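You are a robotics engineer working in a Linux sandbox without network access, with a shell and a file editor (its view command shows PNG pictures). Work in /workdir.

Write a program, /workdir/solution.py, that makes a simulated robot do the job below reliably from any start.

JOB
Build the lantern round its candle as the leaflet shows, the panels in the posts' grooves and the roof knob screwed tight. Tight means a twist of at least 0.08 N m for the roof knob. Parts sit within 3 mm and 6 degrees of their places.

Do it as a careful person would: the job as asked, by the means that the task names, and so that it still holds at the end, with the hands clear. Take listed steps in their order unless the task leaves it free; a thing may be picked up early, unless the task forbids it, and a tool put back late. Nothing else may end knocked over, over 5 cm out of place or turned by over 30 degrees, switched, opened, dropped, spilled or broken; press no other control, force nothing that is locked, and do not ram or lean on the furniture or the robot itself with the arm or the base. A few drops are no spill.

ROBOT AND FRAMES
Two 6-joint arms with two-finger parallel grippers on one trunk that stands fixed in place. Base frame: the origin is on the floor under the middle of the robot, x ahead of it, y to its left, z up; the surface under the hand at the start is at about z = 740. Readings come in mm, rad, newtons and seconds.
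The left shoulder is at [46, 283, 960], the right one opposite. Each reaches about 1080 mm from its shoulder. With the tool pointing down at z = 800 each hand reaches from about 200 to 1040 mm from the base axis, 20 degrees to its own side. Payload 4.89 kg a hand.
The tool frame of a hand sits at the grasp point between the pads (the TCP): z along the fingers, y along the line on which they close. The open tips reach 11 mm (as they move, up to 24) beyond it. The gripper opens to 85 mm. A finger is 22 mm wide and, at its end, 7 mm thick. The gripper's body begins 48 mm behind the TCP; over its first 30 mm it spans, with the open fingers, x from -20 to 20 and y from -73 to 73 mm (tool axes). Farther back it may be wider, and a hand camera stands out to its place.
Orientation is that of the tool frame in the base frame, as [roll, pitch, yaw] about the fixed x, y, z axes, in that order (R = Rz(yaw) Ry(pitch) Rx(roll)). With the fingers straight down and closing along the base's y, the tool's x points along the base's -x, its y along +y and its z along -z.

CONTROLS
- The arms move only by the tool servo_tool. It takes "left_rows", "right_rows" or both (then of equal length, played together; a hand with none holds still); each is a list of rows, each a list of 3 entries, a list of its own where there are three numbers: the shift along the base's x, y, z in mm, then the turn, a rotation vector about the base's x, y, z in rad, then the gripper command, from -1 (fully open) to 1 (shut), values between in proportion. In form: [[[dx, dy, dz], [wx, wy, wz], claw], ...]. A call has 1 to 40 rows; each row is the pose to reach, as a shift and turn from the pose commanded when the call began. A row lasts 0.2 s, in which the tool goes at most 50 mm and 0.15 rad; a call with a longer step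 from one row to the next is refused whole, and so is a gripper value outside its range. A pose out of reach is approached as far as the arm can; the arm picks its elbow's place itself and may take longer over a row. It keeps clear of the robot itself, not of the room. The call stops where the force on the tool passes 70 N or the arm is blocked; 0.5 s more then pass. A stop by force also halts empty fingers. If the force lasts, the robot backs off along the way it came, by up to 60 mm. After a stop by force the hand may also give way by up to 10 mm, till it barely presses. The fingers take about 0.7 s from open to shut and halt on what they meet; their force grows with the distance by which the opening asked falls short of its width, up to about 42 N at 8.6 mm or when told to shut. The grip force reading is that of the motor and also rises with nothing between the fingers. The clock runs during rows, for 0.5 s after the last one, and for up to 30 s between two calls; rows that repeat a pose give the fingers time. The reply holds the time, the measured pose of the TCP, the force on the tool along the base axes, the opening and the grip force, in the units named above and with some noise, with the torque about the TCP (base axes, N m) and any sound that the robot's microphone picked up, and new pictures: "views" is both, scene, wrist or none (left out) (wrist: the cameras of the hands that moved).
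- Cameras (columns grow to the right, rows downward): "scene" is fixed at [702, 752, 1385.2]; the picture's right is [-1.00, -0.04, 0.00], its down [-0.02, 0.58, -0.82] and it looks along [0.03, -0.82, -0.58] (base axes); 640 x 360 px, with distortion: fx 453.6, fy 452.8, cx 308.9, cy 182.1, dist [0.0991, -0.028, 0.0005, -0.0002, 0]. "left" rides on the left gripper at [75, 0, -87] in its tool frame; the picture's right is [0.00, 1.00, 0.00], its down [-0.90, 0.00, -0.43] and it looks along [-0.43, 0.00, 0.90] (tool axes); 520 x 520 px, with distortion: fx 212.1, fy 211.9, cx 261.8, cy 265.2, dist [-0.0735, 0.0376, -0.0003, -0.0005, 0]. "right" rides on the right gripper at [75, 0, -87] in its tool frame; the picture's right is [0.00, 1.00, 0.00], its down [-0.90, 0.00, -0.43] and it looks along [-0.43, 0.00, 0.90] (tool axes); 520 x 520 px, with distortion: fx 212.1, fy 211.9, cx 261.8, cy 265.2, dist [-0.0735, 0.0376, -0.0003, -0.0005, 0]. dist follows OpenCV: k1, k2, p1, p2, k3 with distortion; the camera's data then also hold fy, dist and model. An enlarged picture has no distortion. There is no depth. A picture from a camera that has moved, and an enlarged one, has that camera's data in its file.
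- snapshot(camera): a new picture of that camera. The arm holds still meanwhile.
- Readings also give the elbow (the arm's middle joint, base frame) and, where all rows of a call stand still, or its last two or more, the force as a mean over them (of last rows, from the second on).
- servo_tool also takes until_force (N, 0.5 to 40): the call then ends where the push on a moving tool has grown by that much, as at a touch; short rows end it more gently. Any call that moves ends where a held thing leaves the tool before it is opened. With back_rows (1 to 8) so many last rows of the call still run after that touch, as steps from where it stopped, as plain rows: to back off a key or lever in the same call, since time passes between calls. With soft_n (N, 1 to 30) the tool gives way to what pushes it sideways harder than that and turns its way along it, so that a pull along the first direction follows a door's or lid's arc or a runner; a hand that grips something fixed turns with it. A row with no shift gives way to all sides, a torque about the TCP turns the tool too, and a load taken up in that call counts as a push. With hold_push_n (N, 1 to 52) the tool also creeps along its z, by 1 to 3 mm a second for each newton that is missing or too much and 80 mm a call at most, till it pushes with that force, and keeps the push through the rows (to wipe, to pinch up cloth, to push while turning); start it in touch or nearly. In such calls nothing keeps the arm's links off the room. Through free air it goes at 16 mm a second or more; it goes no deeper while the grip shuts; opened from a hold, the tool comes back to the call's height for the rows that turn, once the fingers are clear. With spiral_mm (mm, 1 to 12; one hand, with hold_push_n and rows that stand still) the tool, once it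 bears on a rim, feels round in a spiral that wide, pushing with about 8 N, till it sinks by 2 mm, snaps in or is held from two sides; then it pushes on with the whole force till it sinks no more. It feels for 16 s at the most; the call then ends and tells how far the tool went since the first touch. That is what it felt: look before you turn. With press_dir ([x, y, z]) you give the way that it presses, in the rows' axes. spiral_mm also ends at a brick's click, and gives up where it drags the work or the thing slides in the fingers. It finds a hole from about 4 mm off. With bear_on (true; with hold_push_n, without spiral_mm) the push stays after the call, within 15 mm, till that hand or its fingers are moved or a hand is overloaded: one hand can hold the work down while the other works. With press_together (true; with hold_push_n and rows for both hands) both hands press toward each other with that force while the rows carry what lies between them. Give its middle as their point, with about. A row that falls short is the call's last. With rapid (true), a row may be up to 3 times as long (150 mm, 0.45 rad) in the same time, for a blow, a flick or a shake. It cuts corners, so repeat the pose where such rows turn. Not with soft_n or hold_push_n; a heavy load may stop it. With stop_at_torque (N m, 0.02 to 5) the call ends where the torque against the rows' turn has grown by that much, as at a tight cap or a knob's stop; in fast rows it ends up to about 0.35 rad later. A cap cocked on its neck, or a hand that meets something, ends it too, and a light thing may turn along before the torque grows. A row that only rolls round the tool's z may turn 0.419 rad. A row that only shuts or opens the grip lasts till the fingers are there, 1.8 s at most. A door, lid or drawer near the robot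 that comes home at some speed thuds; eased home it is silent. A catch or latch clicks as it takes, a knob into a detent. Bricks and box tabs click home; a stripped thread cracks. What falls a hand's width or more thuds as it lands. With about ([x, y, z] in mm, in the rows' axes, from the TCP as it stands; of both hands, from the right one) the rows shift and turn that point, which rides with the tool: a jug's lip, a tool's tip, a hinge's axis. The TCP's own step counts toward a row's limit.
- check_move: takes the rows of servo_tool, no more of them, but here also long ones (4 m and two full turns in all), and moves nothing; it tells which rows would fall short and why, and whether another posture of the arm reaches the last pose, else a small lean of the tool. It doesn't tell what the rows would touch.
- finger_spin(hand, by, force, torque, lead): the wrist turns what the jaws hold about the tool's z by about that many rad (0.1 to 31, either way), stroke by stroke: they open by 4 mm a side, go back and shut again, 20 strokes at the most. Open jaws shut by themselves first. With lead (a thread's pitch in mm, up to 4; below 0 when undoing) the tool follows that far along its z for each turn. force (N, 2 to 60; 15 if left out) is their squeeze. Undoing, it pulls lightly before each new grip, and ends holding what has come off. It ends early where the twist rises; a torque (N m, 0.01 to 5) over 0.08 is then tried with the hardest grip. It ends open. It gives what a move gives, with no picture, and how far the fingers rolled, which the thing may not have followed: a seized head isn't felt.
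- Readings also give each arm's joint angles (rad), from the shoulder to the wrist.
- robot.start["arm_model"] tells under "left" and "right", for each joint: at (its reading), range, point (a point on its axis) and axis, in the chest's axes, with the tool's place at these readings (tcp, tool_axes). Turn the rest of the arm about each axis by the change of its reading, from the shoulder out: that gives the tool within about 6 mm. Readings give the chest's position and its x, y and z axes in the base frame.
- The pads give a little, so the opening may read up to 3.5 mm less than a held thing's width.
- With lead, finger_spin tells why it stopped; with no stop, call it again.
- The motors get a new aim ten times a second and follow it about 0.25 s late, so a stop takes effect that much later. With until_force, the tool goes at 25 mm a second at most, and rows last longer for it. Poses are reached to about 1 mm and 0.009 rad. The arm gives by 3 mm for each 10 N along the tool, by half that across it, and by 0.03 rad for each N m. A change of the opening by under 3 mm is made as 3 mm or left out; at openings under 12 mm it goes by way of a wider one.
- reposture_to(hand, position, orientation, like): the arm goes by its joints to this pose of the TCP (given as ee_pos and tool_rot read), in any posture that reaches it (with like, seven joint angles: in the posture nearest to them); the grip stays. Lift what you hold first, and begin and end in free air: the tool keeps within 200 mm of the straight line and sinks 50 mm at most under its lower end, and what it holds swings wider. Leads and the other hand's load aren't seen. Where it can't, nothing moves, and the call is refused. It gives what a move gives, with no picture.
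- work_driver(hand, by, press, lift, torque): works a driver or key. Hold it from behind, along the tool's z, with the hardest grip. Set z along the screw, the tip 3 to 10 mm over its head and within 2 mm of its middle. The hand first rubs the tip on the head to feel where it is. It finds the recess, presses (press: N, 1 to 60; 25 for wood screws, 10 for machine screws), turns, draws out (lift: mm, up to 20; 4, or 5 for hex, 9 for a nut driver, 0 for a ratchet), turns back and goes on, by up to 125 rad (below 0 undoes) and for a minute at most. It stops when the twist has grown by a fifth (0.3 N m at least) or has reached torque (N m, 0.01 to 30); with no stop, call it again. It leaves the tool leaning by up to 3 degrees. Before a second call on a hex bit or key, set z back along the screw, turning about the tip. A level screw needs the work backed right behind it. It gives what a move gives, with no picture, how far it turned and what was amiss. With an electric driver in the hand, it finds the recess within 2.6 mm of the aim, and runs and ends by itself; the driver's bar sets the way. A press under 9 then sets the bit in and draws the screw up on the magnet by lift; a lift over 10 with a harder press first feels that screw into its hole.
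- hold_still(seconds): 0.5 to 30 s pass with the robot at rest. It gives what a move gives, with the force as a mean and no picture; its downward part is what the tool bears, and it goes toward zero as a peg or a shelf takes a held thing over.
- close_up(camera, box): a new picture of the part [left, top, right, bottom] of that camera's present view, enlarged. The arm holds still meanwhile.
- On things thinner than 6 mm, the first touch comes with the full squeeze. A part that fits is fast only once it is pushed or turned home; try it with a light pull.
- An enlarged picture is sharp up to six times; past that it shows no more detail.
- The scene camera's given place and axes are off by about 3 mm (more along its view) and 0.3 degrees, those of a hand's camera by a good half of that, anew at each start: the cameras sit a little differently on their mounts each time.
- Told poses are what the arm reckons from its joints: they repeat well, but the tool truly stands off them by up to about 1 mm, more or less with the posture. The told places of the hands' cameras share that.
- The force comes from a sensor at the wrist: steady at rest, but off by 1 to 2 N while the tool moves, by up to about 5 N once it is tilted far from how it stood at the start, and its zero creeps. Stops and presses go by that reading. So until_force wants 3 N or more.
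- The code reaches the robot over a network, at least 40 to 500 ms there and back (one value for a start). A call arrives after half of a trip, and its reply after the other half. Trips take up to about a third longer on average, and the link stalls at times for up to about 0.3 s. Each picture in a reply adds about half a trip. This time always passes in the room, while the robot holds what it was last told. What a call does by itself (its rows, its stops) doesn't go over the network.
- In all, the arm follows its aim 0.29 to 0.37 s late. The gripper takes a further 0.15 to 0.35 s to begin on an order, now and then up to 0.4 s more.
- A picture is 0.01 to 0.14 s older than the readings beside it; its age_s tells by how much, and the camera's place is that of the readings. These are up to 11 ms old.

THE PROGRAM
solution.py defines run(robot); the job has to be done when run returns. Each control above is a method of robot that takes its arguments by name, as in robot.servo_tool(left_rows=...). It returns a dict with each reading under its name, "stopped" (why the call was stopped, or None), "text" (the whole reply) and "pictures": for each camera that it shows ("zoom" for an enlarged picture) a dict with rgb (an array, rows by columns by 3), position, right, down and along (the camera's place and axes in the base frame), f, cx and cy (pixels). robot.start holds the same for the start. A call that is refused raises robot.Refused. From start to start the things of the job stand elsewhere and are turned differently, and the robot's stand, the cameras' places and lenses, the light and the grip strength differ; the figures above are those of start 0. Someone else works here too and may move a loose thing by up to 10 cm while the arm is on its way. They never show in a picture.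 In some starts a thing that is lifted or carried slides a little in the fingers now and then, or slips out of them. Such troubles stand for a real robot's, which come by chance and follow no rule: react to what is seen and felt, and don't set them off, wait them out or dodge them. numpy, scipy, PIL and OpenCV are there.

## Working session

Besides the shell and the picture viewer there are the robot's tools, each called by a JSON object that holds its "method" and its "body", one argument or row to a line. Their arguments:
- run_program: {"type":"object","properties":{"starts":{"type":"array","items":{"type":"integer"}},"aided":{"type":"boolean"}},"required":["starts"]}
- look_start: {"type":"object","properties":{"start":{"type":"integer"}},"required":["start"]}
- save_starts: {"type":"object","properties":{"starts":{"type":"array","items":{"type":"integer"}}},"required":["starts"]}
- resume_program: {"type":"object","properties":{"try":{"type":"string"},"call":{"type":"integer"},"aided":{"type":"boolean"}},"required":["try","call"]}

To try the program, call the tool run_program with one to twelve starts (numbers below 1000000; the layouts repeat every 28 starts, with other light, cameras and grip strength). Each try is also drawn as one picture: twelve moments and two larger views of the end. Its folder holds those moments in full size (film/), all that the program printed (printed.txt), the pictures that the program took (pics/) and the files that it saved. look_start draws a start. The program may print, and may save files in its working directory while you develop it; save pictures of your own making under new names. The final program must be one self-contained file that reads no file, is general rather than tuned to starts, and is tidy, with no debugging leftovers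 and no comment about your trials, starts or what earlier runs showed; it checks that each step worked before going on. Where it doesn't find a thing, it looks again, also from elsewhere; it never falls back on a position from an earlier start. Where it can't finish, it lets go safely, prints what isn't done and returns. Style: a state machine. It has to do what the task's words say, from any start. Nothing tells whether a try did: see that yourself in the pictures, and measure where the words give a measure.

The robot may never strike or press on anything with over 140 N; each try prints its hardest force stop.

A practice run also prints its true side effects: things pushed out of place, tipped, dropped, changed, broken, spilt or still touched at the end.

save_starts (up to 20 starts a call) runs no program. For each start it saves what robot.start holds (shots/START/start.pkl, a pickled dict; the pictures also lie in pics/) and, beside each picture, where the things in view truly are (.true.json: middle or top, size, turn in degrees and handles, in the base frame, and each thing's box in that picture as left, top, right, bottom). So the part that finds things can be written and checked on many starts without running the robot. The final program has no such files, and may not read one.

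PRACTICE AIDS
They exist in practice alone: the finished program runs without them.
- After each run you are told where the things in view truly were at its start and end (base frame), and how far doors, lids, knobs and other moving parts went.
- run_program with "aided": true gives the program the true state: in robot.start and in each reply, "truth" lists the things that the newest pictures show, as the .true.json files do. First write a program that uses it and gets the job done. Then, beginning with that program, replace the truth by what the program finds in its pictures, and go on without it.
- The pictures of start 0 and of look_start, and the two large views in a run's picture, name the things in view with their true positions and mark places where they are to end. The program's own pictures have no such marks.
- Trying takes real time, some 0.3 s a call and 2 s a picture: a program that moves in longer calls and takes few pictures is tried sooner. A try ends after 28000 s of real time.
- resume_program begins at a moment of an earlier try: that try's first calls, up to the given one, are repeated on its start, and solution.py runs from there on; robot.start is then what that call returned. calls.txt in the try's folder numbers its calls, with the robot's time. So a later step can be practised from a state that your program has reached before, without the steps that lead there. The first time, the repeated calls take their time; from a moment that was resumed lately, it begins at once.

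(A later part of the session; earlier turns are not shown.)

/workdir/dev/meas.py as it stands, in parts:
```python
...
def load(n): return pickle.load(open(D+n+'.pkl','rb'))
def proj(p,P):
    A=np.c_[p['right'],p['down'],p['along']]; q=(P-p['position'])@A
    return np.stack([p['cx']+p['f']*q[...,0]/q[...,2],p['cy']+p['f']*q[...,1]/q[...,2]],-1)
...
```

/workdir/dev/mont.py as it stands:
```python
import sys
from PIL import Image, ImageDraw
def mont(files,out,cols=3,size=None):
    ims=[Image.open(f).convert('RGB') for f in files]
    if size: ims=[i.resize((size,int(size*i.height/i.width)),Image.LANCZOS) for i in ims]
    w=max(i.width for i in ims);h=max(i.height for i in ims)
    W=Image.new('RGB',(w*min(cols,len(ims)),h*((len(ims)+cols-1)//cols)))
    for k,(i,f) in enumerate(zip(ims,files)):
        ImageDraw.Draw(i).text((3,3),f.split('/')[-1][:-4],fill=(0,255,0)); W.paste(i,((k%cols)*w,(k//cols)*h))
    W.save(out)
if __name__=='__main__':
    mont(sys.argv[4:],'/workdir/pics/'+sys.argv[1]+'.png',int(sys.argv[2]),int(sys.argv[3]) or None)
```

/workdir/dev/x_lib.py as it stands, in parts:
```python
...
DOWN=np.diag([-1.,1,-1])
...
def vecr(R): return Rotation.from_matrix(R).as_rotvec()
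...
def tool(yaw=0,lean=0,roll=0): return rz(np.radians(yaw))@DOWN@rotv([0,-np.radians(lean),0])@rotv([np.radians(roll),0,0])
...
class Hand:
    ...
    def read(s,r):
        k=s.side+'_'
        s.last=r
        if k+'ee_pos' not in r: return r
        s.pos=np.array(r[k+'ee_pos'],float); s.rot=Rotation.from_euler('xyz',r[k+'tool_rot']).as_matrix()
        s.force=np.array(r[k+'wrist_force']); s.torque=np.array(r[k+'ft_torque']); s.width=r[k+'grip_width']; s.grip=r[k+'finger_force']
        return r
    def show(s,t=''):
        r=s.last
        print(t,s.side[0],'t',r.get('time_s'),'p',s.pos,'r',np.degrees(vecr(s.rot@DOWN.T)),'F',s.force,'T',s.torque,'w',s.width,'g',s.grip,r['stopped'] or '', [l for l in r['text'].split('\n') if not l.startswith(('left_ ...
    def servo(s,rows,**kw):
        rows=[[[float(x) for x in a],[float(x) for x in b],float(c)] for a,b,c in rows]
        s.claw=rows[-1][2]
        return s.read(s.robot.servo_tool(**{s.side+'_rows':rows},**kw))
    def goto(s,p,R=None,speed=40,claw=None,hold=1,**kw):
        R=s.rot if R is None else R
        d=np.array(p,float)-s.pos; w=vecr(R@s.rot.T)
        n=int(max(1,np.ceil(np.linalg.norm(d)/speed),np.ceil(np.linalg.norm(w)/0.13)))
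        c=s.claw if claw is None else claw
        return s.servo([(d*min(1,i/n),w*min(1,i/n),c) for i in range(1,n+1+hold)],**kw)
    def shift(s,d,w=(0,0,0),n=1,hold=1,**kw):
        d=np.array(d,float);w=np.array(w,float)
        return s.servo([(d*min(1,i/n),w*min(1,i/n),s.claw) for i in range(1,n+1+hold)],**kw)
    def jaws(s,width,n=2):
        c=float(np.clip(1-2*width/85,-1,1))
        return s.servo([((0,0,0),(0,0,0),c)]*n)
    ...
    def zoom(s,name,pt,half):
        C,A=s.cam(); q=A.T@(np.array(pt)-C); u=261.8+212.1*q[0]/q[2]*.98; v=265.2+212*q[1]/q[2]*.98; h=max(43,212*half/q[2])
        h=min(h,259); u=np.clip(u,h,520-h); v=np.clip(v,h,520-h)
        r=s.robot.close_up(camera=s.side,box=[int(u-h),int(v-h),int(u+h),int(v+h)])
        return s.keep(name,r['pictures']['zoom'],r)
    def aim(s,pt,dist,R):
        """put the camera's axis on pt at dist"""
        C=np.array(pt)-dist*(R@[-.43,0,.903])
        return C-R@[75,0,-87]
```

```bash
mkdir -p /workdir/src; cd /workdir/src; cat > a_head.py <<'E'
import itertools
import math

import cv2
import numpy as np
from scipy.spatial import ConvexHull
from scipy.spatial.transform import Rotation

# ---------------------------------------------------------------------------------------------
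# Poses are 4 x 4 matrices in the base frame; lengths are in mm, angles in rad.
# ---------------------------------------------------------------------------------------------

X, Y, Z = np.eye(3)
DEG = math.pi / 180
QUARTER = math.pi / 2


def vec(*values):
    return np.array(values, float)


def unit(v):
    return v / np.linalg.norm(v)


def pose(at=(0, 0, 0), turn=(0, 0, 0)):
    matrix = np.eye(4)
    matrix[:3, :3] = Rotation.from_rotvec(turn).as_matrix()
    matrix[:3, 3] = at
    return matrix


def inverse(matrix):
    return np.linalg.inv(matrix)


def place_of(matrix):
    return matrix[:3, 3].copy()


def turn_between(start, end):
    return Rotation.from_matrix(end[:3, :3] @ start[:3, :3].T).as_rotvec()


def carry(matrix, points):
    return np.asarray(points, float) @ matrix[:3, :3].T + matrix[:3, 3]


def shifted(matrix, shift):
    return pose(shift) @ matrix


def turned(matrix, turn, about):
    return pose(about, turn) @ pose(-np.asarray(about, float)) @ matrix


def yaw_of(matrix):
    return math.atan2(matrix[1, 0] - matrix[0, 1], matrix[0, 0] + matrix[1, 1])


def tilt_of(matrix):
    return math.acos(np.clip(matrix[2, 2], -1, 1))


def wrap(angle, period=2 * math.pi):
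    return (angle + period / 2) % period - period / 2

E
cat > b_shapes.py <<'E'

# ---------------------------------------------------------------------------------------------
# The kit. Each part's origin is the middle of its foot, with z up.
# ---------------------------------------------------------------------------------------------

def square(half, z, x=0.0, y=0.0):
    return rectangle(half, half, z) + (x, y, 0)


def rectangle(half_x, half_y, z):
    return vec((half_x, half_y, z), (-half_x, half_y, z), (-half_x, -half_y, z), (half_x, -half_y, z))


def circle(radius, z, corners=24):
    angles = np.arange(corners) * 2 * math.pi / corners
    return np.c_[radius * np.cos(angles), radius * np.sin(angles), np.full(corners, float(z))]


def box(low, high):
    return vec(*itertools.product(*zip(low, high)))


def loop(corners):
    return list(zip(corners, np.roll(corners, -1, axis=0)))


def cage(lower, upper):
    return loop(lower) + loop(upper) + list(zip(lower, upper))


def drum(radius, low, high):
    return np.r_[circle(radius, low, 16), circle(radius, high, 16)]


def sample(segments, spacing):
    """Points along the segments, each with its segment's direction."""
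    points, tangents = [np.zeros((0, 3))], [np.zeros((0, 3))]
    for a, b in segments:
        count = max(1, round(np.linalg.norm(b - a) / spacing))
        points.append(a + (np.arange(count)[:, None] + 0.5) / count * (b - a))
        tangents.append(np.tile(unit(b - a), (count, 1)))
    return np.vstack(points), np.vstack(tangents)


class Shape:
    """A thing as a camera sees it: sharp edges, round outlines and the convex solids that hide them."""

    def __init__(self, solids, edges=(), spacing=3.0, barrels=(), ball=None):
        self.corners = np.vstack(solids)
        self.solids = [np.unique(ConvexHull(s).equations.round(6), axis=0) for s in solids]
        self.middle = (self.corners.min(axis=0) + self.corners.max(axis=0)) / 2
        self.radius = np.linalg.norm(self.corners - self.middle, axis=1).max()
        self.height = self.corners[:, 2].max()
        self.spacing, self.barrels, self.ball = spacing, barrels, ball
        self.points, self.tangents = sample(edges, spacing)

    def outline(self, eye):
        """Edge points and directions for an eye given in the shape's own frame."""
        segments = []
        for radius, low, high in self.barrels:
            spread = math.acos(min(1.0, radius / max(math.hypot(eye[0], eye[1]), 1e-6)))
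            for angle in math.atan2(eye[1], eye[0]) + vec(-spread, spread) if spread > 0.3 else ():
                x, y = radius * math.cos(angle), radius * math.sin(angle)
                segments.append((vec(x, y, low), vec(x, y, high)))
        if self.ball:
            radius, height = self.ball
            sight = eye - height * Z
            sine = radius / np.linalg.norm(sight)
            ring = circle(radius * math.sqrt(1 - sine ** 2), radius * sine, 48)
            ring = Rotation.align_vectors([sight], [Z])[0].apply(ring) + height * Z
            segments += [(a, b) for a, b in loop(ring) if min(a[2], b[2]) > 0]
        points, tangents = sample(segments, self.spacing)
        return np.r_[self.points, points], np.r_[self.tangents, tangents]

    def hides(self, eye, points, skin=0.4):
        """Which sight lines from the eye to the points pass through the shape (all in its frame)."""
        hidden = np.zeros(len(points), bool)
        for planes in self.solids:
            start = planes[:, :3] @ eye + planes[:, 3] + skin
            slope = (points - eye) @ planes[:, :3].T
            slope[np.abs(slope) < 1e-9] = 1e-9
            crossing = -start / slope
            enter = np.where(slope < 0, crossing, 0).max(axis=1)
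            leave = np.where(slope > 0, crossing, 1).min(axis=1)
            hidden |= np.maximum(enter, 0) < np.minimum(leave, 1)
        return hidden

    def distance(self, points):
        """How far points (in the shape's frame) lie outside it at the least; below zero inside."""
        return np.min([(points @ p[:, :3].T + p[:, 3]).max(axis=1) for p in self.solids], axis=0)


PITCH = 58.0           # from the lantern's axis to a post's or a panel's middle
CORNERS = ((-1, -1), (1, -1), (1, 1), (-1, 1))


def base_shape():
    edges = cage(square(82, 0), square(82, 30)) + loop(circle(28.8, 30, 48))
    for x, y in CORNERS:
        edges += loop(square(11.6, 30, x * PITCH, y * PITCH))
    return Shape([box((-82, -82, 0), (82, 82, 30))], edges)


def post_section(z):
    """The post's end, with its grooves in the faces +x and +y."""
    corners = ((-11, -11), (11, -11), (11, -3.6), (6, -3.6), (6, 3.6), (11, 3.6),
               (11, 11), (3.6, 11), (3.6, 6), (-3.6, 6), (-3.6, 11), (-11, 11))
    return np.c_[corners, np.full(len(corners), float(z))]


def post_shape():
    solids = [box((-11, -11, 0), (6, 6, 140)), box((-11, -11, 0), (11, -3.6, 140)),
              box((-11, -11, 0), (-3.6, 11, 140)), box((3.6, 3.6, 0), (11, 11, 140))]
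    return Shape(solids, cage(post_section(0), post_section(140)), 2.0)


def panel_shape():
    """A frame in the x-z plane, with two diagonal bars."""
    solids = [box((-51.5, -3, 0), (-37.5, 3, 115)), box((37.5, -3, 0), (51.5, 3, 115)),
              box((-51.5, -3, 0), (51.5, 3, 14)), box((-51.5, -3, 101), (51.5, 3, 115))]
    for side in (-1, 1):
        ends = (side * 41, 10), (-side * 41, 105)
        solids.append(vec(*[(x + dx, y, z) for x, z in ends for dx in (-5, 5) for y in (-2.5, 2.5)]))
    edges = cage(rectangle(51.5, 3, 0), rectangle(51.5, 3, 115))
    for y in (-3, 3):
        edges += [(vec(x, y, 24), vec(x, y, 91)) for x in (-37.5, 37.5)]
        edges += [(vec(-28, y, z), vec(28, y, z)) for z in (14, 101)]
    return Shape(solids, edges)


def frame_shape():
    rail = box((43.2, -78, 0), (78, 78, 18))
    edges = cage(square(78, 0), square(78, 18)) + cage(square(43.2, 0), square(43.2, 18))
    return Shape([carry(pose(turn=k * QUARTER * Z), rail) for k in range(4)], edges)


def roof_shape():
    solids = [box((-42, -42, 0), (42, 42, 8)), np.r_[square(74, 8), square(74, 12), square(20, 42)],
              box((-18, -18, 42), (18, 18, 60)), drum(2.8, 60, 86)]
    edges = cage(square(74, 12), square(20, 42)) + loop(square(74, 8)) + cage(square(18, 42), square(18, 60))
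    return Shape(solids, edges, barrels=[(2.8, 62, 85)])


def dish_shape():
    edges = loop(circle(28, 0, 48)) + loop(circle(28, 16, 48)) + loop(circle(23, 16, 48))
    return Shape([drum(28, 0, 16)], edges, 2.0, barrels=[(28, 0, 16)])


def candle_shape():
    edges = loop(circle(21.8, 0, 48)) + loop(circle(21.6, 69.6, 48))
    return Shape([drum(22, 0, 70)], edges, 2.0, barrels=[(22, 2, 68)])


def dome_shape():
    edges = loop(circle(27, 0, 48)) + loop(circle(27, 7, 48)) + loop(circle(3.8, 14, 16))
    return Shape([np.r_[drum(27, 0, 7), circle(3.8, 14, 16)]], edges, 2.0)


def knob_shape():
    rings = [circle(math.sqrt(196 - (z - 12) ** 2), z, 12) for z in (0, 6, 12, 18, 24, 25.9)]
    return Shape([np.vstack(rings)], spacing=1.5, ball=(14.0, 12.0))


BASE, POST, PANEL, FRAME, ROOF = base_shape(), post_shape(), panel_shape(), frame_shape(), roof_shape()
DISH, CANDLE, DOME, KNOB = dish_shape(), candle_shape(), dome_shape(), knob_shape()


def fingertip(width):
    """How far the fingertips reach beyond the TCP at this opening."""
    return 24.0 - 13.0 * (max(width, 0.0) / 85.0) ** 2.2


def gripper_shape(width):
    """The fingers with their links and the gripper's body, in the tool frame."""
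    tip, half = fingertip(width), max(width, 0.0) / 2
    solids = [box((-30, -45, -130), (30, 45, -48))]
    for side in (vec(1, -1, 1), vec(1, 1, 1)):
        solids.append(side * box((-11, half, tip - 38), (11, half + 7.5, tip)))
        solids.append(side * np.r_[box((-14, half, tip - 46), (14, half + 16, tip - 30)),
                                   box((-20, 5, -80), (20, 45 + half * 0.66, -48))])
    return Shape(solids)

E
cat > c_vision.py <<'E'

# ---------------------------------------------------------------------------------------------
# Seeing: shapes are fitted to the edges in the hand cameras' pictures.
# ---------------------------------------------------------------------------------------------

def camera_pose(picture):
    told = np.eye(4)
    told[:3, :3] = Rotation.from_matrix(np.c_[picture["right"], picture["down"], picture["along"]]).as_matrix()
    told[:3, 3] = picture["position"]
    return told


def lookup(image, pixels):
    """The image's values at these pixels (any shape ending in 2)."""
    flat = pixels.reshape(-1, 2).astype(np.float32)
    padded = np.resize(flat, (-(-len(flat) // 512), 512, 2))
    values = cv2.remap(image, padded, None, cv2.INTER_LINEAR, borderMode=cv2.BORDER_REPLICATE)
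    return values.reshape(padded.shape[0] * 512, -1)[:len(flat)].reshape(pixels.shape[:-1] + (-1,))


def edge_field(image, blur):
    """Each pixel's edge as strength * (cos, sin) of twice its normal's angle; soft shadows count little."""
    def tensor(sigma):
        smooth = cv2.GaussianBlur(image, (0, 0), sigma)
        dx, dy = (cv2.Sobel(smooth, cv2.CV_32F, *order) / 8 for order in ((1, 0), (0, 1)))
        return (dx * dx).sum(axis=2), (dy * dy).sum(axis=2), (dx * dy).sum(axis=2)

    xx, yy, xy = tensor(0.9)
    wide = tensor(2.7)
    sharp = np.maximum(np.sqrt(xx + yy) - np.sqrt(wide[0] + wide[1]) - 0.3, 0)
    field = np.dstack([xx - yy, 2 * xy]) * (sharp / (sharp + 2.0) / (xx + yy + 1e-6))[..., None]
    return cv2.GaussianBlur(field, (0, 0), blur) * max(1.0, math.hypot(blur, 1.2) / 1.2) if blur > 0.3 else field


class View:
    """An enlarged (hence undistorted) picture, its camera and the things that may stand in the way."""

    def __init__(self, picture, camera, blockers):
        self.rgb = np.asarray(picture["rgb"], np.float32)
        self.image = cv2.GaussianBlur(16 * np.sqrt(self.rgb + 8), (0, 0), 0.7)
        self.f, self.centre = picture["f"], vec(picture["cx"], picture["cy"])
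        self.camera, self.blockers = camera, blockers

    def project(self, points):
        local = carry(inverse(self.camera), points)
        depth = np.maximum(local[..., 2], 1.0)
        return self.centre + self.f * local[..., :2] / depth[..., None], depth

    def inside(self, pixels, border=3):
        return ((pixels > border) & (pixels < vec(*self.rgb.shape[1::-1]) - 1 - border)).all(axis=-1)

    def sees(self, points, others=()):
        seen = self.inside(self.project(points)[0])
        for shape, where in list(self.blockers) + list(others):
            back = inverse(where)
            if seen.any():
                seen[seen] = ~shape.hides(carry(back, place_of(self.camera)), carry(back, points[seen]), -0.3)
        return seen

    def trace(self, shape, where, others=()):
        """The visible edge points of a shape: their places, pixels, picture normals and mm per pixel."""
        eye = carry(inverse(where), place_of(self.camera))
        points, tangents = shape.outline(eye)
        free = ~shape.hides(eye, points)
        points, tangents = carry(where, points[free]), tangents[free] @ where[:3, :3].T
        pixels, depth = self.project(points)
        along = self.project(points + tangents)[0] - pixels
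        length = np.linalg.norm(along, axis=1)
        keep = self.sees(points, others) & (length * depth / self.f > 0.12)
        normals = along[keep, ::-1] * (-1, 1) / length[keep, None]
        return points[keep], pixels[keep], normals, depth[keep] / self.f

    def slopes(self, points, normals):
        """How many pixels edge points move along their normals for a mm along each base axis."""
        pixels = self.project(points)[0]
        return np.stack([((self.project(points + 0.1 * axis)[0] - pixels) * normals).sum(axis=1) * 10
                         for axis in (X, Y, Z)], axis=1)

    def peaks(self, pixels, normals, reach, count=4):
        """The strongest edges along each normal: their offsets in pixels and strengths from 0 to 1."""
        steps = np.arange(-reach - 2, reach + 3)
        across = normals[:, ::-1] * (-1, 1)
        grid = pixels[:, None] + steps[:, None] * normals[:, None]
        profile = sum(lookup(self.image, grid + k * across[:, None]) for k in (-2, -0.7, 0.7, 2)) / 4
        slope = np.linalg.norm(profile[:, 2:] - profile[:, :-2], axis=2) / 2
        left, middle, right = slope[:, :-2], slope[:, 1:-1], slope[:, 2:]
        offsets = steps[2:-2] + 0.5 * (left - right) / np.minimum(left - 2 * middle + right, -1e-6)
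        nearby = cv2.dilate(slope.astype(np.float32), np.ones((1, 7), np.uint8))[:, 1:-1]
        strength = np.where((middle > left) & (middle >= right) & (middle > 0.4 * nearby), middle, 0)
        best = np.argsort(-strength, axis=1)[:, :count]
        strength = np.maximum(np.take_along_axis(strength, best, axis=1) - 1.0, 0)
        return np.clip(np.take_along_axis(offsets, best, axis=1), -reach, reach), strength / (strength + 2.5)


def nudged(where, twist, pivot):
    return shifted(turned(where, twist[3:], pivot), twist[:3])


def match(views, shape, where, others, reach, pivot):
    """Edge candidates for a shape: how each point moves with a twist about the pivot, offsets, strengths."""
    rows, offsets, strengths, grains = [np.zeros((0, 6))], [np.zeros((0, 4))], [np.zeros((0, 4))], [np.zeros(0)]
    for view in views:
        points, pixels, normals, grain = view.trace(shape, where, others)
        if len(points):
            found, strength = view.peaks(pixels, normals, int(np.clip(reach / np.median(grain), 4, 60)))
            slopes = view.slopes(points, normals) * grain[:, None]
            rows.append(np.c_[slopes, np.cross(points - pivot, slopes)])
            offsets.append(found * grain[:, None])
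            strengths.append(strength)
            grains.append(grain)
    return np.vstack(rows), np.vstack(offsets), np.vstack(strengths), np.concatenate(grains)


def support(views, shape, where, others=()):
    """The share of a shape's visible edges that the pictures bear out, and their visible length."""
    _, offsets, strengths, grain = match(views, shape, where, others, 1.0, place_of(where))
    near = np.abs(offsets) < np.maximum(1.3 * grain, 0.35)[:, None]
    hits = np.minimum((strengths * near).max(axis=1, initial=0) * 3, 1)
    return (hits.mean() if len(hits) else 0.0), len(hits) * shape.spacing


def refine(views, shape, guess, freedom, others=(), reach=2.0, pivot=None, start=None):
    """Fits a pose to the edges near it. The freedom's columns are the twists expected of the guess."""
    pivot = carry(guess, shape.middle) if pivot is None else pivot
    amount = np.zeros(freedom.shape[1]) if start is None else start.copy()
    for window in (reach, reach / 2, reach / 4, 0.0):
        rows, offsets, strengths, grain = match(views, shape, nudged(guess, freedom @ amount, pivot), others,
                                                1.5 * window + 0.8, pivot + (freedom @ amount)[:3])
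        rows, step = rows @ freedom, np.zeros_like(amount)
        for width in window * vec(0.7, 0.6, 0.5, 0.4, 0.35):
            sigma = np.maximum(width, np.maximum(0.8 * grain, 0.15))
            weights = strengths * np.exp(-0.5 * ((offsets - (rows @ step)[:, None]) / sigma[:, None]) ** 2)
            weights *= (shape.spacing / 8 / np.maximum(0.5 * grain, 0.15) ** 2 / (weights.sum(axis=1) + 0.15))[:, None]
            normal = rows.T @ (weights.sum(axis=1)[:, None] * rows) + np.eye(len(amount))
            step = np.linalg.solve(normal, rows.T @ (weights * offsets).sum(axis=1) - amount)
        amount += step
    return nudged(guess, freedom @ amount, pivot)


def freedoms(shift=(0, 0, 0), turn=(0, 0, 0), axes=np.eye(3)):
    """Expected errors along and about three axes (the columns of axes), as twists."""
    columns = [np.r_[axis * size, 0, 0, 0] for axis, size in zip(axes.T, shift) if size]
    columns += [np.r_[0, 0, 0, axis * size] for axis, size in zip(axes.T, turn) if size]
    return np.array(columns).T


def locate(views, shape, guess, freedom, others=(), pivot=None):
    """Searches up to twice the freedom around a guess; gives the best pose and its support."""
    pivot = carry(guess, shape.middle) if pivot is None else pivot
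    traces = [(view,) + view.trace(shape, guess, others) for view in views]
    traces = [trace for trace in traces if len(trace[1]) > 5]
    if not traces:
        return guess, 0.0
    points = np.vstack([trace[1] for trace in traces])
    travel = vec(*[np.sqrt(((twist[:3] + np.cross(twist[3:], points - pivot)) ** 2).sum(axis=1).mean())
                   for twist in freedom.T])
    stride = 0.7
    while np.prod(2 * np.floor(2 * travel / stride) + 1) > 4000:
        stride *= 1.1
    amounts = vec(*itertools.product(*[np.arange(-(2 * t // stride), 2 * t // stride + 1) * stride / max(t, 1e-9)
                                       for t in travel]))
    twists = amounts @ freedom.T
    turns = Rotation.from_rotvec(twists[:, 3:]).as_matrix()
    scores = -0.004 * (amounts ** 2).sum(axis=1)
    for view, points, _, normals, grain in traces:
        pick = np.linspace(0, len(points) - 1, min(len(points), 150)).astype(int)
        pixels = view.project((points[pick] - pivot) @ turns.transpose(0, 2, 1) + pivot + twists[:, None, :3])[0]
        field = lookup(edge_field(view.image, 0.4 * stride / np.median(grain)), pixels)
        nx, ny = normals[pick].T
        agreement = (field[..., 0] * (nx * nx - ny * ny) + field[..., 1] * 2 * nx * ny) * view.inside(pixels)
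        scores += np.clip(agreement, -0.2, 0.8).mean(axis=1) / len(traces)
    best = guess, -1.0
    for _ in range(3):
        top = np.argmax(scores)
        if scores[top] > -np.inf:
            found = refine(views, shape, guess, freedom, others, max(1.2, stride), pivot, amounts[top])
            best = max(best, (found, support(views, shape, found, others)[0]), key=lambda fit: fit[1])
            scores[np.linalg.norm((amounts - amounts[top]) * travel, axis=1) < 1.8 * stride] = -np.inf
    return best

E
cd ../dev; cat > x2.py <<'E'
def run(robot):
    import json
    L=Hand(robot,'left'); R=Hand(robot,'right')
    b=np.array([t['centre'] for t in robot.start['truth'] if t['name']=='lantern base'][0])+[0,0,15]
    for H,O,park,s in ((L,R,[600,-450,1050],1),(R,L,[600,450,1050],-1)):
        O.goto(park,tool())
        k=0
        for yaw,lean,dist in [(0,0,280),(0,-15,300),(0,20,280),(0,0,230),(-45*s,0,280),(-90*s,0,280),(-90*s,20,280),(-135*s,-15,280),(-150*s,-25,280),(0,10,340),(45*s,-10,300),(90*s,-20,280),(90*s,-35,280),(0,0,280)]:
            rot=tool(yaw,lean); p=H.aim(b,dist,rot); p[2]=max(p[2],930 if s>0 else 900)
            H.goto(p,rot); H.show(f'{yaw} {lean} {p}'); H.zoom(f'cal_{H.side}_{k}',b,105); k+=1
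        for w in (85,22,0):
            H.jaws(w,3); H.zoom(f'fin_{H.side}_{w}',H.pos+H.rot@[0,0,10],60 if w>50 else 30)
        H.jaws(85,3)
    # fine positioning
    rng=np.random.default_rng(0)
    for H in (R,):
        H.goto([800,-65,950],tool()); p0=H.pos.copy(); c=np.zeros(3)
        for i in range(14):
            d=rng.normal(size=3)*[1,1,0]*0.6
            if i<7: H.shift(d)
            else: H.servo([([0,0,3],[0,0,0],-1),(d+[0,0,3],[0,0,0],-1),(d,[0,0,0],-1),(d,[0,0,0],-1)])
            c+=d; print('cmd',c,'err',H.pos-p0-c,np.degrees(vecr(H.rot@DOWN.T)))
E
cat x_lib.py x2.py | sed "s/'time_s','chest'/'time_s','chest','left joints','right joints'/" > ../solution.py; sed -i "s/'time_s','chest'))/'time_s','chest','left joints','right joints'))/" x_lib.py
```

```text
(no output)
```

{"method": "run_program", "body": {
  "starts": [6],
  "aided": true
}}

```text
start 6: the program ran to its end; ended at 144 s after 87 calls; force stops 0; side effects: none; picture: runs/007_start6/film.png
truly, at the start (base frame, mm): candle dish middle [924.0, -171.0, 757.0], turned 127.0 degrees; pillar candle middle [804.0, -276.0, 787.0], turned -65.0 degrees; corner post middle [852.0, 263.0, 823.0], turned -90.0 degrees; crossed panel middle [770.0, 400.0, 810.0], turned -90.0 degrees; corner post middle [852.0, 197.0, 823.0], turned -180.0 degrees; crossed panel middle [820.0, 400.0, 810.0], turned -90.0 degrees; corner post middle [918.0, 263.0, 823.0], turned 0.0 degrees; crossed panel middle [870.0, 400.0, 810.0], turned -90.0 degrees; corner post middle [918.0, 197.0, 823.0], turned -90.0 degrees; crossed panel middle [920.0, 400.0, 810.0], turned -90.0 degrees; top frame middle [718.0, 227.0, 758.0], turned -90.0 degrees; lantern roof middle [725.0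, -155.0, 792.0], turned -90.0 degrees; cupola dome middle [780.0, -376.0, 756.0], turned 52.0 degrees; roof knob middle [935.0, -276.0, 762.0], turned 1.0 degrees; lantern base middle [775.0, 35.0, 764.0], turned -90.0 degrees; lantern work board middle [785.0, 35.0, 754.0], turned -90.0 degrees
truly, at the end (base frame, mm): candle dish middle [924.0, -171.0, 757.0], turned 127.0 degrees; pillar candle middle [804.0, -276.0, 787.0], turned -65.0 degrees; corner post middle [852.0, 263.0, 823.0], turned -90.0 degrees; crossed panel middle [770.0, 400.0, 810.0], turned -90.0 degrees; corner post middle [852.0, 197.0, 823.0], turned -180.0 degrees; crossed panel middle [820.0, 400.0, 810.0], turned -90.0 degrees; corner post middle [918.0, 263.0, 823.0], turned 0.0 degrees; crossed panel middle [870.0, 400.0, 810.0], turned -90.0 degrees; corner post middle [918.0, 197.0, 823.0], turned -90.0 degrees; crossed panel middle [920.0, 400.0, 810.0], turned -90.0 degrees; top frame middle [718.0, 227.0, 758.0], turned -90.0 degrees; lantern roof middle [725.0, -155.0, 792.0], turned -90.0 degrees; cupola dome middle [780.0, -376.0, 756.0], turned 52.0 degrees; roof knob middle [935.0, -276.0, 762.0], turned 1.0 degrees; lantern base middle [775.0, 35.0, 764.0], turned -90.0 degrees; lantern work board middle [785.0, 35.0, 754.0], turned -90.0 degrees
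7.6 p [742.3   3.2 945.3] r [ 0.13 -0.07 45.18] F [-0.1  0.3  0.4] T [-0.05  0.01  0.01] w 85.2 g 0.1  ['stops so far: 1']
90 0 [775.   -10.4  944.84] r t 80.8 p [775.7 -10.5 944.4] r [-0.12  0.06 89.87] F [-0.5  0.   0.2] T [ 0.   -0.06  0.01] w 85.2 g 0.0  ['stops so far: 1']
90 20 [775.   -64.38 919.31] r t 83.3 p [774.7 -64.3 919.5] r [ 15.26 -15.85  88.94] F [ 0.3  0.3 -0.5] T [0.03 0.07 0.  ] w 85.2 g 0.1  ['stops so far: 1']
135 -15 [775.66  34.34 950.94] r t 86.7 p [775.7  34.5 951.1] r [-17.65   7.73 134.07] F [-0.8 -0.3  0.2] T [ 0.02 -0.12  0.06] w 85.2 g 0.0  ['stops so far: 1']
150 -25 [749.94  49.47 948.49] r t 89.2 p [749.7  49.3 948.7] r [-32.4    8.49 147.17] F [-1.6 -0.3 -0.1] T [ 0.03 -0.2   0.06] w 85.2 g 0.0  ['stops so far: 1']
0 10 [666.68  35.   983.31] r t 95.2 p [666.3  35.1 983.3] r [  0.03 -10.08   0.09] F [-0.4  0.1 -0.4] T [-0.02 -0.06  0.01] w 85.2 g 0.3  ['stops so far: 1']
-45 -10 [759.98  50.02 969.48] r t 98.4 p [760.3  49.9 969.2] r [  4.17   9.48 -45.02] F [ 0.3  0.3 -0.2] T [-0.02  0.06  0.03] w 85.2 g 0.1  ['stops so far: 1']
-90 -20 [775.    20.94 950.37] r t 101.7 p [775.1  21.  950.7] r [ 15.53  16.04 -89.2 ] F [ 0.3  0.  -0.2] T [0.05 0.07 0.01] w 85.2 g 0.0  ['stops so far: 1']
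-90 -35 [775.   -22.93 940.89] r t 103.9 p [774.9 -22.9 940.7] r [ 27.58  27.07 -86.95] F [ 0.7  0.3 -0.8] T [0.11 0.13 0.02] w 85.2 g 0.1  ['stops so far: 1']
0 0 [729.6   35.   944.84] r t 108.3 p [729.6  35.2 944.5] r [-0.38  0.   -0.09] F [-0.1 -0.3  0.2] T [ 0.06 -0.02  0.  ] w 85.2 g 0.1  ['stops so far: 1']
cmd [ 0.08 -0.08  0.  ] err [0.02 0.08 0.  ] [-0.02  0.23  0.32]
cmd [ 0.14 -0.4   0.  ] err [-0.04  0.4   0.  ] [-0.02  0.23  0.32]
cmd [0.92 0.17 0.  ] err [0.08 0.13 0.  ] [-0.02  0.23  0.32]
cmd [ 0.16 -0.21  0.  ] err [-0.16  0.21  0.1 ] [-0.02  0.23  0.32]
cmd [-1.23 -0.34  0.  ] err [ 0.23 -0.26 -0.2 ] [-0.02  0.23  0.32]
cmd [-1.67 -0.66  0.  ] err [-0.23 -0.44 -0.1 ] [-0.02  0.23  0.32]
cmd [-1.43 -0.04  0.  ] err [ 0.33 -0.46  0.1 ] [-0.02  0.23  0.32]
cmd [-0.61 -0.44  0.  ] err [-0.49 -0.06  0.3 ] [-0.02  0.23  0.32]
cmd [-0.06 -0.38  0.  ] err [-0.04  0.58  0.5 ] [-0.02  0.23  0.32]
cmd [-0.62 -0.66  0.  ] err [-0.38 -0.54 -0.6 ] [-0.02  0.29  0.32]
cmd [-1.22 -0.78  0.  ] err [-0.28 -0.62 -0.4 ] [-0.02  0.29  0.32]
cmd [-0.9  -0.65  0.  ] err [ 0.4  -0.15 -0.1 ] [-0.02  0.23  0.32]
cmd [-1.29 -0.73  0.  ] err [-0.71 -0.47 -0.2 ] [-0.02  0.29  0.32]
cmd [-0.39 -1.49  0.  ] err [-0.01 -0.01  0.4 ] [-0.02  0.23  0.32]
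```

```bash
cd /workdir/runs/007_start6; cut -c1-260 printed.txt | head -17 | sed 's/F \[.*w 85.. g 0..//' ; cd /workdir/dev; cat > cal.py <<'E'
import sys,pickle,glob,time
exec(''.join(open('/workdir/src/'+f).read() for f in ['a_head.py','b_shapes.py','c_vision.py']))
np.set_printoptions(precision=2,suppress=True,linewidth=170)
D='/workdir/runs/007_start6/'
M=np.eye(4);M[:3,:3]=Rotation.from_matrix(np.array([[0,1,0],[-.9028,0,-.4301],[-.4301,0,.9028]]).T).as_matrix();M[:3,3]=[75,0,-87]
def toolpose(p):
    T=np.eye(4);T[:3,3],T[:3,:3]=p['tool'];return T
def draw(view,items,name):
    im=cv2.resize(view.rgb.astype('u1'),None,fx=2,fy=2,interpolation=cv2.INTER_CUBIC)
    for sh,w in items:
        for u,v in view.trace(sh,w)[1]: cv2.circle(im,(int((2*u+.5)*16),int((2*v+.5)*16)),14,(0,255,0),-1,cv2.LINE_AA,4)
    cv2.imwrite(name,im[...,::-1])
if __name__=='__main__':
  for side in ['left','right']:
    data=[]
    for k in range(14):
        p=pickle.load(open(D+f'cal_{side}_{k}.pkl','rb'))
        T=toolpose(p);C=camera_pose(p)
        v=View(p,C,[(gripper_shape(85),T)])
        t0=time.time()
        w,s=locate([v],BASE,pose((775,35,749)),freedoms((3,3,0),(0,0,.02)))
        w=refine([v],BASE,w,freedoms((3,3,3),(.01,.01,.02)))
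        d=C@inverse(T@M)
        print(side,k,place_of(w)-[775,35,749],turn_between(np.eye(4),w)/DEG,'%.2f %.2f'%(s,support([v],BASE,w)[0]),'%.2fs'%(time.time()-t0),'cam-tool',place_of(C)-place_of(T@M),turn_between(T@M,C)/DEG)
        data.append((T,C,inverse(C)@w))
        if k in(0,6): draw(v,[(BASE,w)],f'/workdir/pics/d_{side}{k}.png')
    from scipy.optimize import least_squares
    for mode in ['cam','tool']:
        def res(x):
            B=pose(x[6:9]+vec(775,35,764),x[9:12]);m=pose(x[:3],x[3:6])
            o=[]
            for T,C,rel in data:
                e=(C if mode=='cam' else T@M)@m@rel@pose((0,0,15))
                o.append(np.r_[place_of(e)-place_of(B),turn_between(B,e)*100])
            return np.array(o).ravel()
        r=least_squares(res,np.zeros(12));print(mode,'mount',r.x[:3],r.x[3:6]/DEG,'base',r.x[6:9],r.x[9:]/DEG,'rms',r.fun.reshape(-1,6).std(0))
E
python3 cal.py
```

```text
0 0 [729.6   35.   944.84] l t 5.6 p [729.5  34.5 944.5] r [-0.03 -0.    0.09]   ['the right forearm leant on something, up to 18 N', 'stops so far: 1']
0 -15 [770.44  35.   970.61] l t 8.0 p [769.9  35.8 970.7] r [-0.09 14.72  0.03]   ['the right forearm leant on something, up to 17 N', 'stops so far: 1']
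0 20 [675.62  35.   930.  ] l t 10.9 p [676.6  35.  930.3] r [  0.05 -19.88  -0.19]   ['the right forearm leant on something, up to 20 N', 'stops so far: 1']
0 0 [751.1  35.  930. ] l t 13.3 p [751.1  34.8 929.6] r [-0.21  0.11 -0.09]   ['the right forearm leant on something, up to 14 N', 'stops so far: 1']
-45 0 [742.9   67.1  944.84] l t 16.6 p [742.1  67.3 945. ] r [  0.24   0.03 -44.84]   ['the right forearm leant on something, up to 16 N', 'stops so far: 1']
-90 0 [775.    80.4  944.84] l t 19.8 p [775.1  80.2 945. ] r [ -0.16  -0.02 -90.1 ]   ['the right forearm leant on something, up to 14 N', 'stops so far: 1']
-90 20 [775.   134.38 930.  ] l t 22.2 p [775.3 134.  930.6] r [-15.64 -15.93 -89.06]   ['the right forearm leant on something, up to 19 N', 'stops so far: 1']
-135 -15 [775.66  35.66 950.94] l t 25.7 p [775.7  36.2 950.7] r [  17.72    7.5  -133.82]   ['the right forearm leant on something, up to 15 N', 'stops so far: 1']
-150 -25 [749.94  20.53 948.49] l t 28.1 p [749.6  20.6 948. ] r [  32.89    8.57 -146.77]   ['the right forearm leant on something, up to 17 N', 'stops so far: 1']
0 10 [666.68  35.   983.31] l t 34.2 p [667.3  35.1 983.6] r [  0.2  -10.31  -0.07]   ['the right forearm leant on something, up to 16 N', 'stops so far: 1']
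45 -10 [759.98  19.98 969.48] l t 37.4 p [759.5  20.1 969.2] r [-3.97  9.36 44.79]   ['the right forearm leant on something, up to 14 N', 'stops so far: 1']
90 -20 [775.    49.06 950.37] l t 40.7 p [775.5  48.6 950.4] r [-16.08  15.95  89.24]   ['the right forearm leant on something, up to 16 N', 'stops so far: 1']
90 -35 [775.    92.93 940.89] l t 43.8 p [774.7  92.1 940.4] r [-27.2   27.13  86.54]   ['the right forearm leant on something, up to 19 N', 'stops so far: 1']
0 0 [729.6   35.   944.84] l t 48.2 p [729.2  34.8 945.3] r [-0.21 -0.    0.44]   ['the right forearm leant on something, up to 19 N', 'stops so far: 1']
0 0 [729.6   35.   944.84] r t 66.8 p [729.6  33.9 943.7] r [0.21 0.11 0.21]   ['the right forearm leant on something, up to 15 N', 'stops so far: 1']
0 -15 [770.44  35.   970.61] r t 69.0 p [763.7  34.7 966. ] r [-0.16 12.32 -0.35]   ['right hand out of reach, approached as far as the arm can: row 2 (row 2: joint 3 at its end (1 is at the shoulder); short
0 20 [675.62  35.   919.31] r t 71.9 p [674.8  34.7 919.6] r [  0.19 -19.77  -0.05]   ['stops so far: 1']
left 0 [-2.04  0.83 -0.05] [-0.    0.11  0.07] 0.99 0.99 0.22s cam-tool [0.8  0.77 0.9 ] [-0.01 -0.01  0.01]
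left 1 [-2.2   0.88  1.54] [-0.05  0.26  0.11] 0.92 0.99 0.12s cam-tool [ 1.32 -0.12  0.59] [-0.01 -0.01 -0.  ]
left 2 [-2.13  0.86 -1.5 ] [-0.03  0.18  0.06] 0.60 0.96 0.14s cam-tool [ 1.02 -0.22  0.69] [0.03 0.07 0.04]
left 3 [-2.25  0.9   0.13] [-0.04  0.23  0.05] 0.98 0.98 0.14s cam-tool [ 0.73 -0.23  0.55] [ 0.01 -0.07 -0.02]
left 4 [-1.16  3.28  0.73] [0.26 0.14 0.07] 0.94 0.94 0.13s cam-tool [ 1.28 -0.24  0.75] [-0.01  0.01  0.08]
left 5 [1.58 3.61 0.16] [0.18 0.05 0.14] 0.95 0.96 0.14s cam-tool [ 1.03 -0.17  0.75] [ 0.1  -0.05  0.07]
left 6 [ 1.47  3.08 -1.57] [-0.02  0.24  0.11] 0.75 0.94 0.14s cam-tool [1.43 0.36 0.59] [ 0.07  0.02 -0.01]
left 7 [3.68 2.65 1.47] [ 0.34 -0.12  0.11] 0.89 0.90 0.11s cam-tool [1.29 0.13 0.44] [-0.02  0.05  0.06]
left 8 [3.43 1.8  1.29] [0.17 0.11 0.12] 0.88 0.96 0.12s cam-tool [ 1.02 -0.13  0.44] [ 0.07  0.06 -0.01]
left 9 [-2.55  1.02 -0.56] [-0.05  0.18  0.09] 0.84 0.89 0.14s cam-tool [ 0.86 -0.03  0.93] [ 0.    0.04 -0.06]
left 10 [-1.95 -1.89  1.47] [-0.21  0.41  0.11] 0.91 0.91 0.17s cam-tool [ 0.92 -0.32  0.69] [ 0.06  0.   -0.07]
left 11 [ 0.41 -2.56  1.93] [-0.31  0.27  0.11] 0.84 0.94 0.17s cam-tool [0.86 0.08 0.72] [ 0.08 -0.   -0.01]
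left 12 [ 0.14 -1.75  2.16] [-0.44  0.52  0.04] 0.79 0.95 0.16s cam-tool [0.92 0.49 0.77] [ 0.04 -0.02  0.1 ]
left 13 [-2.08  0.96 -0.15] [-0.04  0.07  0.06] 0.99 0.99 0.19s cam-tool [1.1  0.16 0.6 ] [0.08 0.03 0.01]
cam mount [0.02 2.03 1.59] [-0.16 -0.1   0.18] base [1.01 0.47 0.01] [-0.02  0.11 -0.11] rms [0.16 0.25 0.44 0.25 0.23 0.05]
tool mount [0.25 2.33 0.52] [-0.17 -0.14  0.22] base [-0.12  0.37  0.47] [-0.07  0.09 -0.17] rms [0.19 0.37 0.42 0.28 0.24 0.11]
right 0 [ 0.3  -4.07 -2.23] [-0.23 -0.29 -0.22] 0.52 0.99 0.15s cam-tool [-0.38 -0.42  0.95] [ 0.07 -0.02 -0.05]
right 1 [-0.43 -3.7  -1.3 ] [-0.14 -0.08 -0.16] 0.92 0.98 0.14s cam-tool [-0.09 -0.57  0.9 ] [0.05 0.12 0.03]
right 2 [ 1.02 -3.78 -2.05] [-0.13 -0.1  -0.27] 0.49 0.89 0.14s cam-tool [-0.1  -0.35  0.79] [-0.04  0.07  0.04]
right 3 [ 0.15 -3.43 -1.98] [-0.24 -0.11 -0.21] 0.54 0.99 0.14s cam-tool [-0.45 -0.3   1.1 ] [ 0.08 -0.02  0.04]
right 4 [ 1.98 -2.87 -2.3 ] [ 0.1  -0.   -0.12] 0.66 0.98 0.15s cam-tool [-0.11 -0.48  0.45] [ 0.03 -0.   -0.05]
right 5 [ 2.3  -0.59 -2.09] [-0.06  0.17 -0.13] 0.62 0.94 0.18s cam-tool [-0.18 -0.27  0.95] [0.06 0.01 0.01]
right 6 [ 2.51 -0.33 -1.85] [ 0.07  0.06 -0.27] 0.57 0.82 0.17s cam-tool [-0.01 -0.54  1.09] [-0.01 -0.01  0.05]
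right 7 [ 2.3   0.45 -1.55] [ 0.43 -0.09 -0.21] 0.81 0.93 0.17s cam-tool [ 0.06 -0.55  0.74] [0.07 0.01 0.  ]
right 8 [ 1.58  0.91 -1.46] [ 0.28  0.08 -0.14] 0.81 0.98 0.14s cam-tool [-0.23 -0.29  0.26] [ 0.04  0.06 -0.04]
right 9 [ 0.71 -4.09 -2.01] [-0.16 -0.18 -0.27] 0.74 0.89 0.15s cam-tool [-0.03 -0.32  0.88] [ 0.05  0.01 -0.05]
right 10 [-2.5  -2.56 -1.56] [-0.1   0.15 -0.14] 0.81 0.92 0.12s cam-tool [-0.33 -0.21  0.81] [ 0.01 -0.05  0.09]
right 11 [-3.15 -0.42 -1.91] [-0.44  0.58 -0.14] 0.72 0.94 0.13s cam-tool [-0.07 -0.31  0.72] [0.02 0.   0.08]
right 12 [-3.11  0.56 -3.1 ] [ 0.84  0.64 -0.02] 0.78 0.93 0.13s cam-tool [ 0.1  -0.65  0.94] [0.02 0.07 0.03]
right 13 [ 0.57 -3.8  -2.27] [-0.23 -0.25 -0.21] 0.53 0.99 0.15s cam-tool [ 0.2  -0.39  0.9 ] [ 0.08  0.04 -0.06]
cam mount [ 0.84  1.31 -2.22] [ 0.1   0.36 -0.32] base [-0.11 -1.04  0.3 ] [0.05 0.07 0.23] rms [0.19 0.2  0.48 0.49 0.27 0.07]
tool mount [ 0.88  1.44 -2.67] [ 0.09  0.36 -0.32] base [ 0.06 -0.85 -0.04] [0.01 0.04 0.22] rms [0.23 0.18 0.59 0.5  0.27 0.11]
```

```bash
cd /workdir/dev; cat > dims.py <<'E'
from cal import *
from scipy.optimize import least_squares
def corr(v,shape,w):
    pts,px,nr,gr=v.trace(shape,w)
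    off,st=v.peaks(px,nr,5)
    sc=st*np.exp(-0.5*(off/1.5)**2);k=sc.argmax(1);i=np.arange(len(k));ok=sc[i,k]>0.2
    return carry(inverse(w),pts)[ok],(px+nr*off[i,k][:,None])[ok],nr[ok]
def warp(L,d):
    L=L.copy();r=np.hypot(L[:,0],L[:,1]);a=np.abs(L[:,:2]);s=np.sign(L[:,:2])
    outer=a.max(1)>81;rec=r<30;sock=~outer&~rec
    L[outer,:2]*=1+d[0]/82
    L[rec,:2]*=1+d[1]/28.8
    L[sock,:2]=s[sock]*(58+d[2]+(a[sock]-58)*(1+d[3]/11.6))
    L[:,2]=30-(30-L[:,2])*(1+d[4]/30)
    return L
for side in ['left','right']:
    data=[]
    for k in range(14):
        p=pickle.load(open(D+f'cal_{side}_{k}.pkl','rb'))
        T=toolpose(p);C=camera_pose(p)
        v=View(p,C,[(gripper_shape(85),T)])
        w,s=locate([v],BASE,pose((775,35,749)),freedoms((3,3,1.5),(0,0,.02)))
        w=refine([v],BASE,w,freedoms((3,3,3),(.01,.01,.02)))
        data.append((v,T,C)+corr(v,BASE,w))
    for mode in ['cam','tool']:
      for free in [0,1]:
        def res(x):
            B=pose(x[6:9]+vec(775,35,749),x[9:12]*[0,0,.01]);m=pose(x[:3],x[3:6]*.01);o=[]
            for v,T,C,L,px,nr in data:
                v.camera=(C if mode=='cam' else T@M)@m
                uv,dep=v.project(carry(B,warp(L,x[12:17])))
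                uv=v.centre+(uv-v.centre)*(1+x[17]*.01*free)
                o.append(((uv-px)*nr).sum(1)*dep/v.f)
            res.o=o
            return np.r_[np.concatenate(o),x*1e-2]
        r=least_squares(res,np.zeros(18),loss='soft_l1',f_scale=.2);x=r.x
        print(side,mode,'mount',x[:3],x[3:6]*.573,'base',x[6:9],'%.2f'%(x[11]*.573),'dims',x[12:17],'f %.2f'%x[17],'rms %.3f'%np.median(abs(r.fun)))
    print(np.array([np.median(abs(o)) for o in res.o]))
E
python3 dims.py; python3 mont.py m1 2 800 ../pics/d_left0.png ../pics/d_right6.png
python3 - <<'E'
from PIL import Image
import sys; sys.path.insert(0,'/workdir/dev')
from mont import mont
import glob
f=sorted(glob.glob('/workdir/runs/007_start6/film/*')); print(f)
mont([f[1],'/workdir/shots/6/pics/000_right.png','/workdir/shots/17/pics/000_scene.png','/workdir/shots/16/pics/000_scene.png'],'/workdir/pics/m2.png',2)
E
```

```text
left cam mount [-0.22  1.41  2.63] [-0.25 -0.05  0.11] base [ 1.04  0.46 -0.53] -0.02 dims [-0.14 -0.   -0.09 -0.16 -1.32] f 0.00 rms 0.164
left cam mount [-0.2   1.24  2.05] [-0.27 -0.05  0.11] base [ 1.04  0.46 -0.59] -0.02 dims [-0.57 -0.16 -0.4  -0.22 -1.52] f 0.77 rms 0.159
left tool mount [0.55 1.86 1.78] [-0.23 -0.2   0.21] base [-0.13  0.38  0.02] -0.16 dims [-0.23 -0.01 -0.15 -0.17 -1.39] f 0.00 rms 0.227
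left tool mount [0.57 1.72 0.95] [-0.26 -0.2   0.21] base [-0.14  0.39 -0.04] -0.16 dims [-0.68 -0.17 -0.47 -0.23 -1.57] f 0.89 rms 0.224
[0.47 0.21 0.21 0.18 0.33 0.23 0.16 0.24 0.16 0.17 0.16 0.24 0.24 0.28]
right cam mount [ 0.98  1.11 -2.26] [ 0.07  0.33 -0.33] base [-0.12 -1.06  0.17] 0.22 dims [ 0.08  0.13  0.08 -0.13 -1.28] f 0.00 rms 0.186
right cam mount [ 0.99  1.05 -2.19] [ 0.06  0.33 -0.33] base [-0.12 -1.05  0.08] 0.23 dims [-0.32 -0.02 -0.21 -0.19 -1.47] f 0.51 rms 0.186
right tool mount [ 1.37  1.14 -3.98] [ 0.04  0.26 -0.24] base [ 0.04 -0.9  -0.19] 0.12 dims [ 0.44  0.28  0.35 -0.08 -0.97] f 0.00 rms 0.198
right tool mount [ 1.39  1.05 -3.85] [ 0.03  0.25 -0.24] base [ 0.04 -0.89 -0.32] 0.11 dims [-0.19  0.05 -0.11 -0.16 -1.3 ] f 0.79 rms 0.197
[0.23 0.44 0.12 0.13 0.19 0.2  0.21 0.23 0.3  0.13 0.22 0.24 0.22 0.14]
['/workdir/runs/007_start6/film/00_0s.png', '/workdir/runs/007_start6/film/01_11s.png', '/workdir/runs/007_start6/film/02_22s.png', '/workdir/runs/007_start6/film/03_34s.png', '/workdir/runs/007_start6/film/04_48s.png', '/workdir/runs/007_start6/film/05_59s.png', '/workdir/runs/007_start6/film/06_78s.png', '/workdir/runs/007_start6/film/07_89s.png', '/workdir/runs/007_start6/film/08_102s.png', '/workdir/runs/007_start6/film/09_116s.png', '/workdir/runs/007_start6/film/10_130s.png', '/workdir/runs/007_start6/film/11_144s.png']
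```

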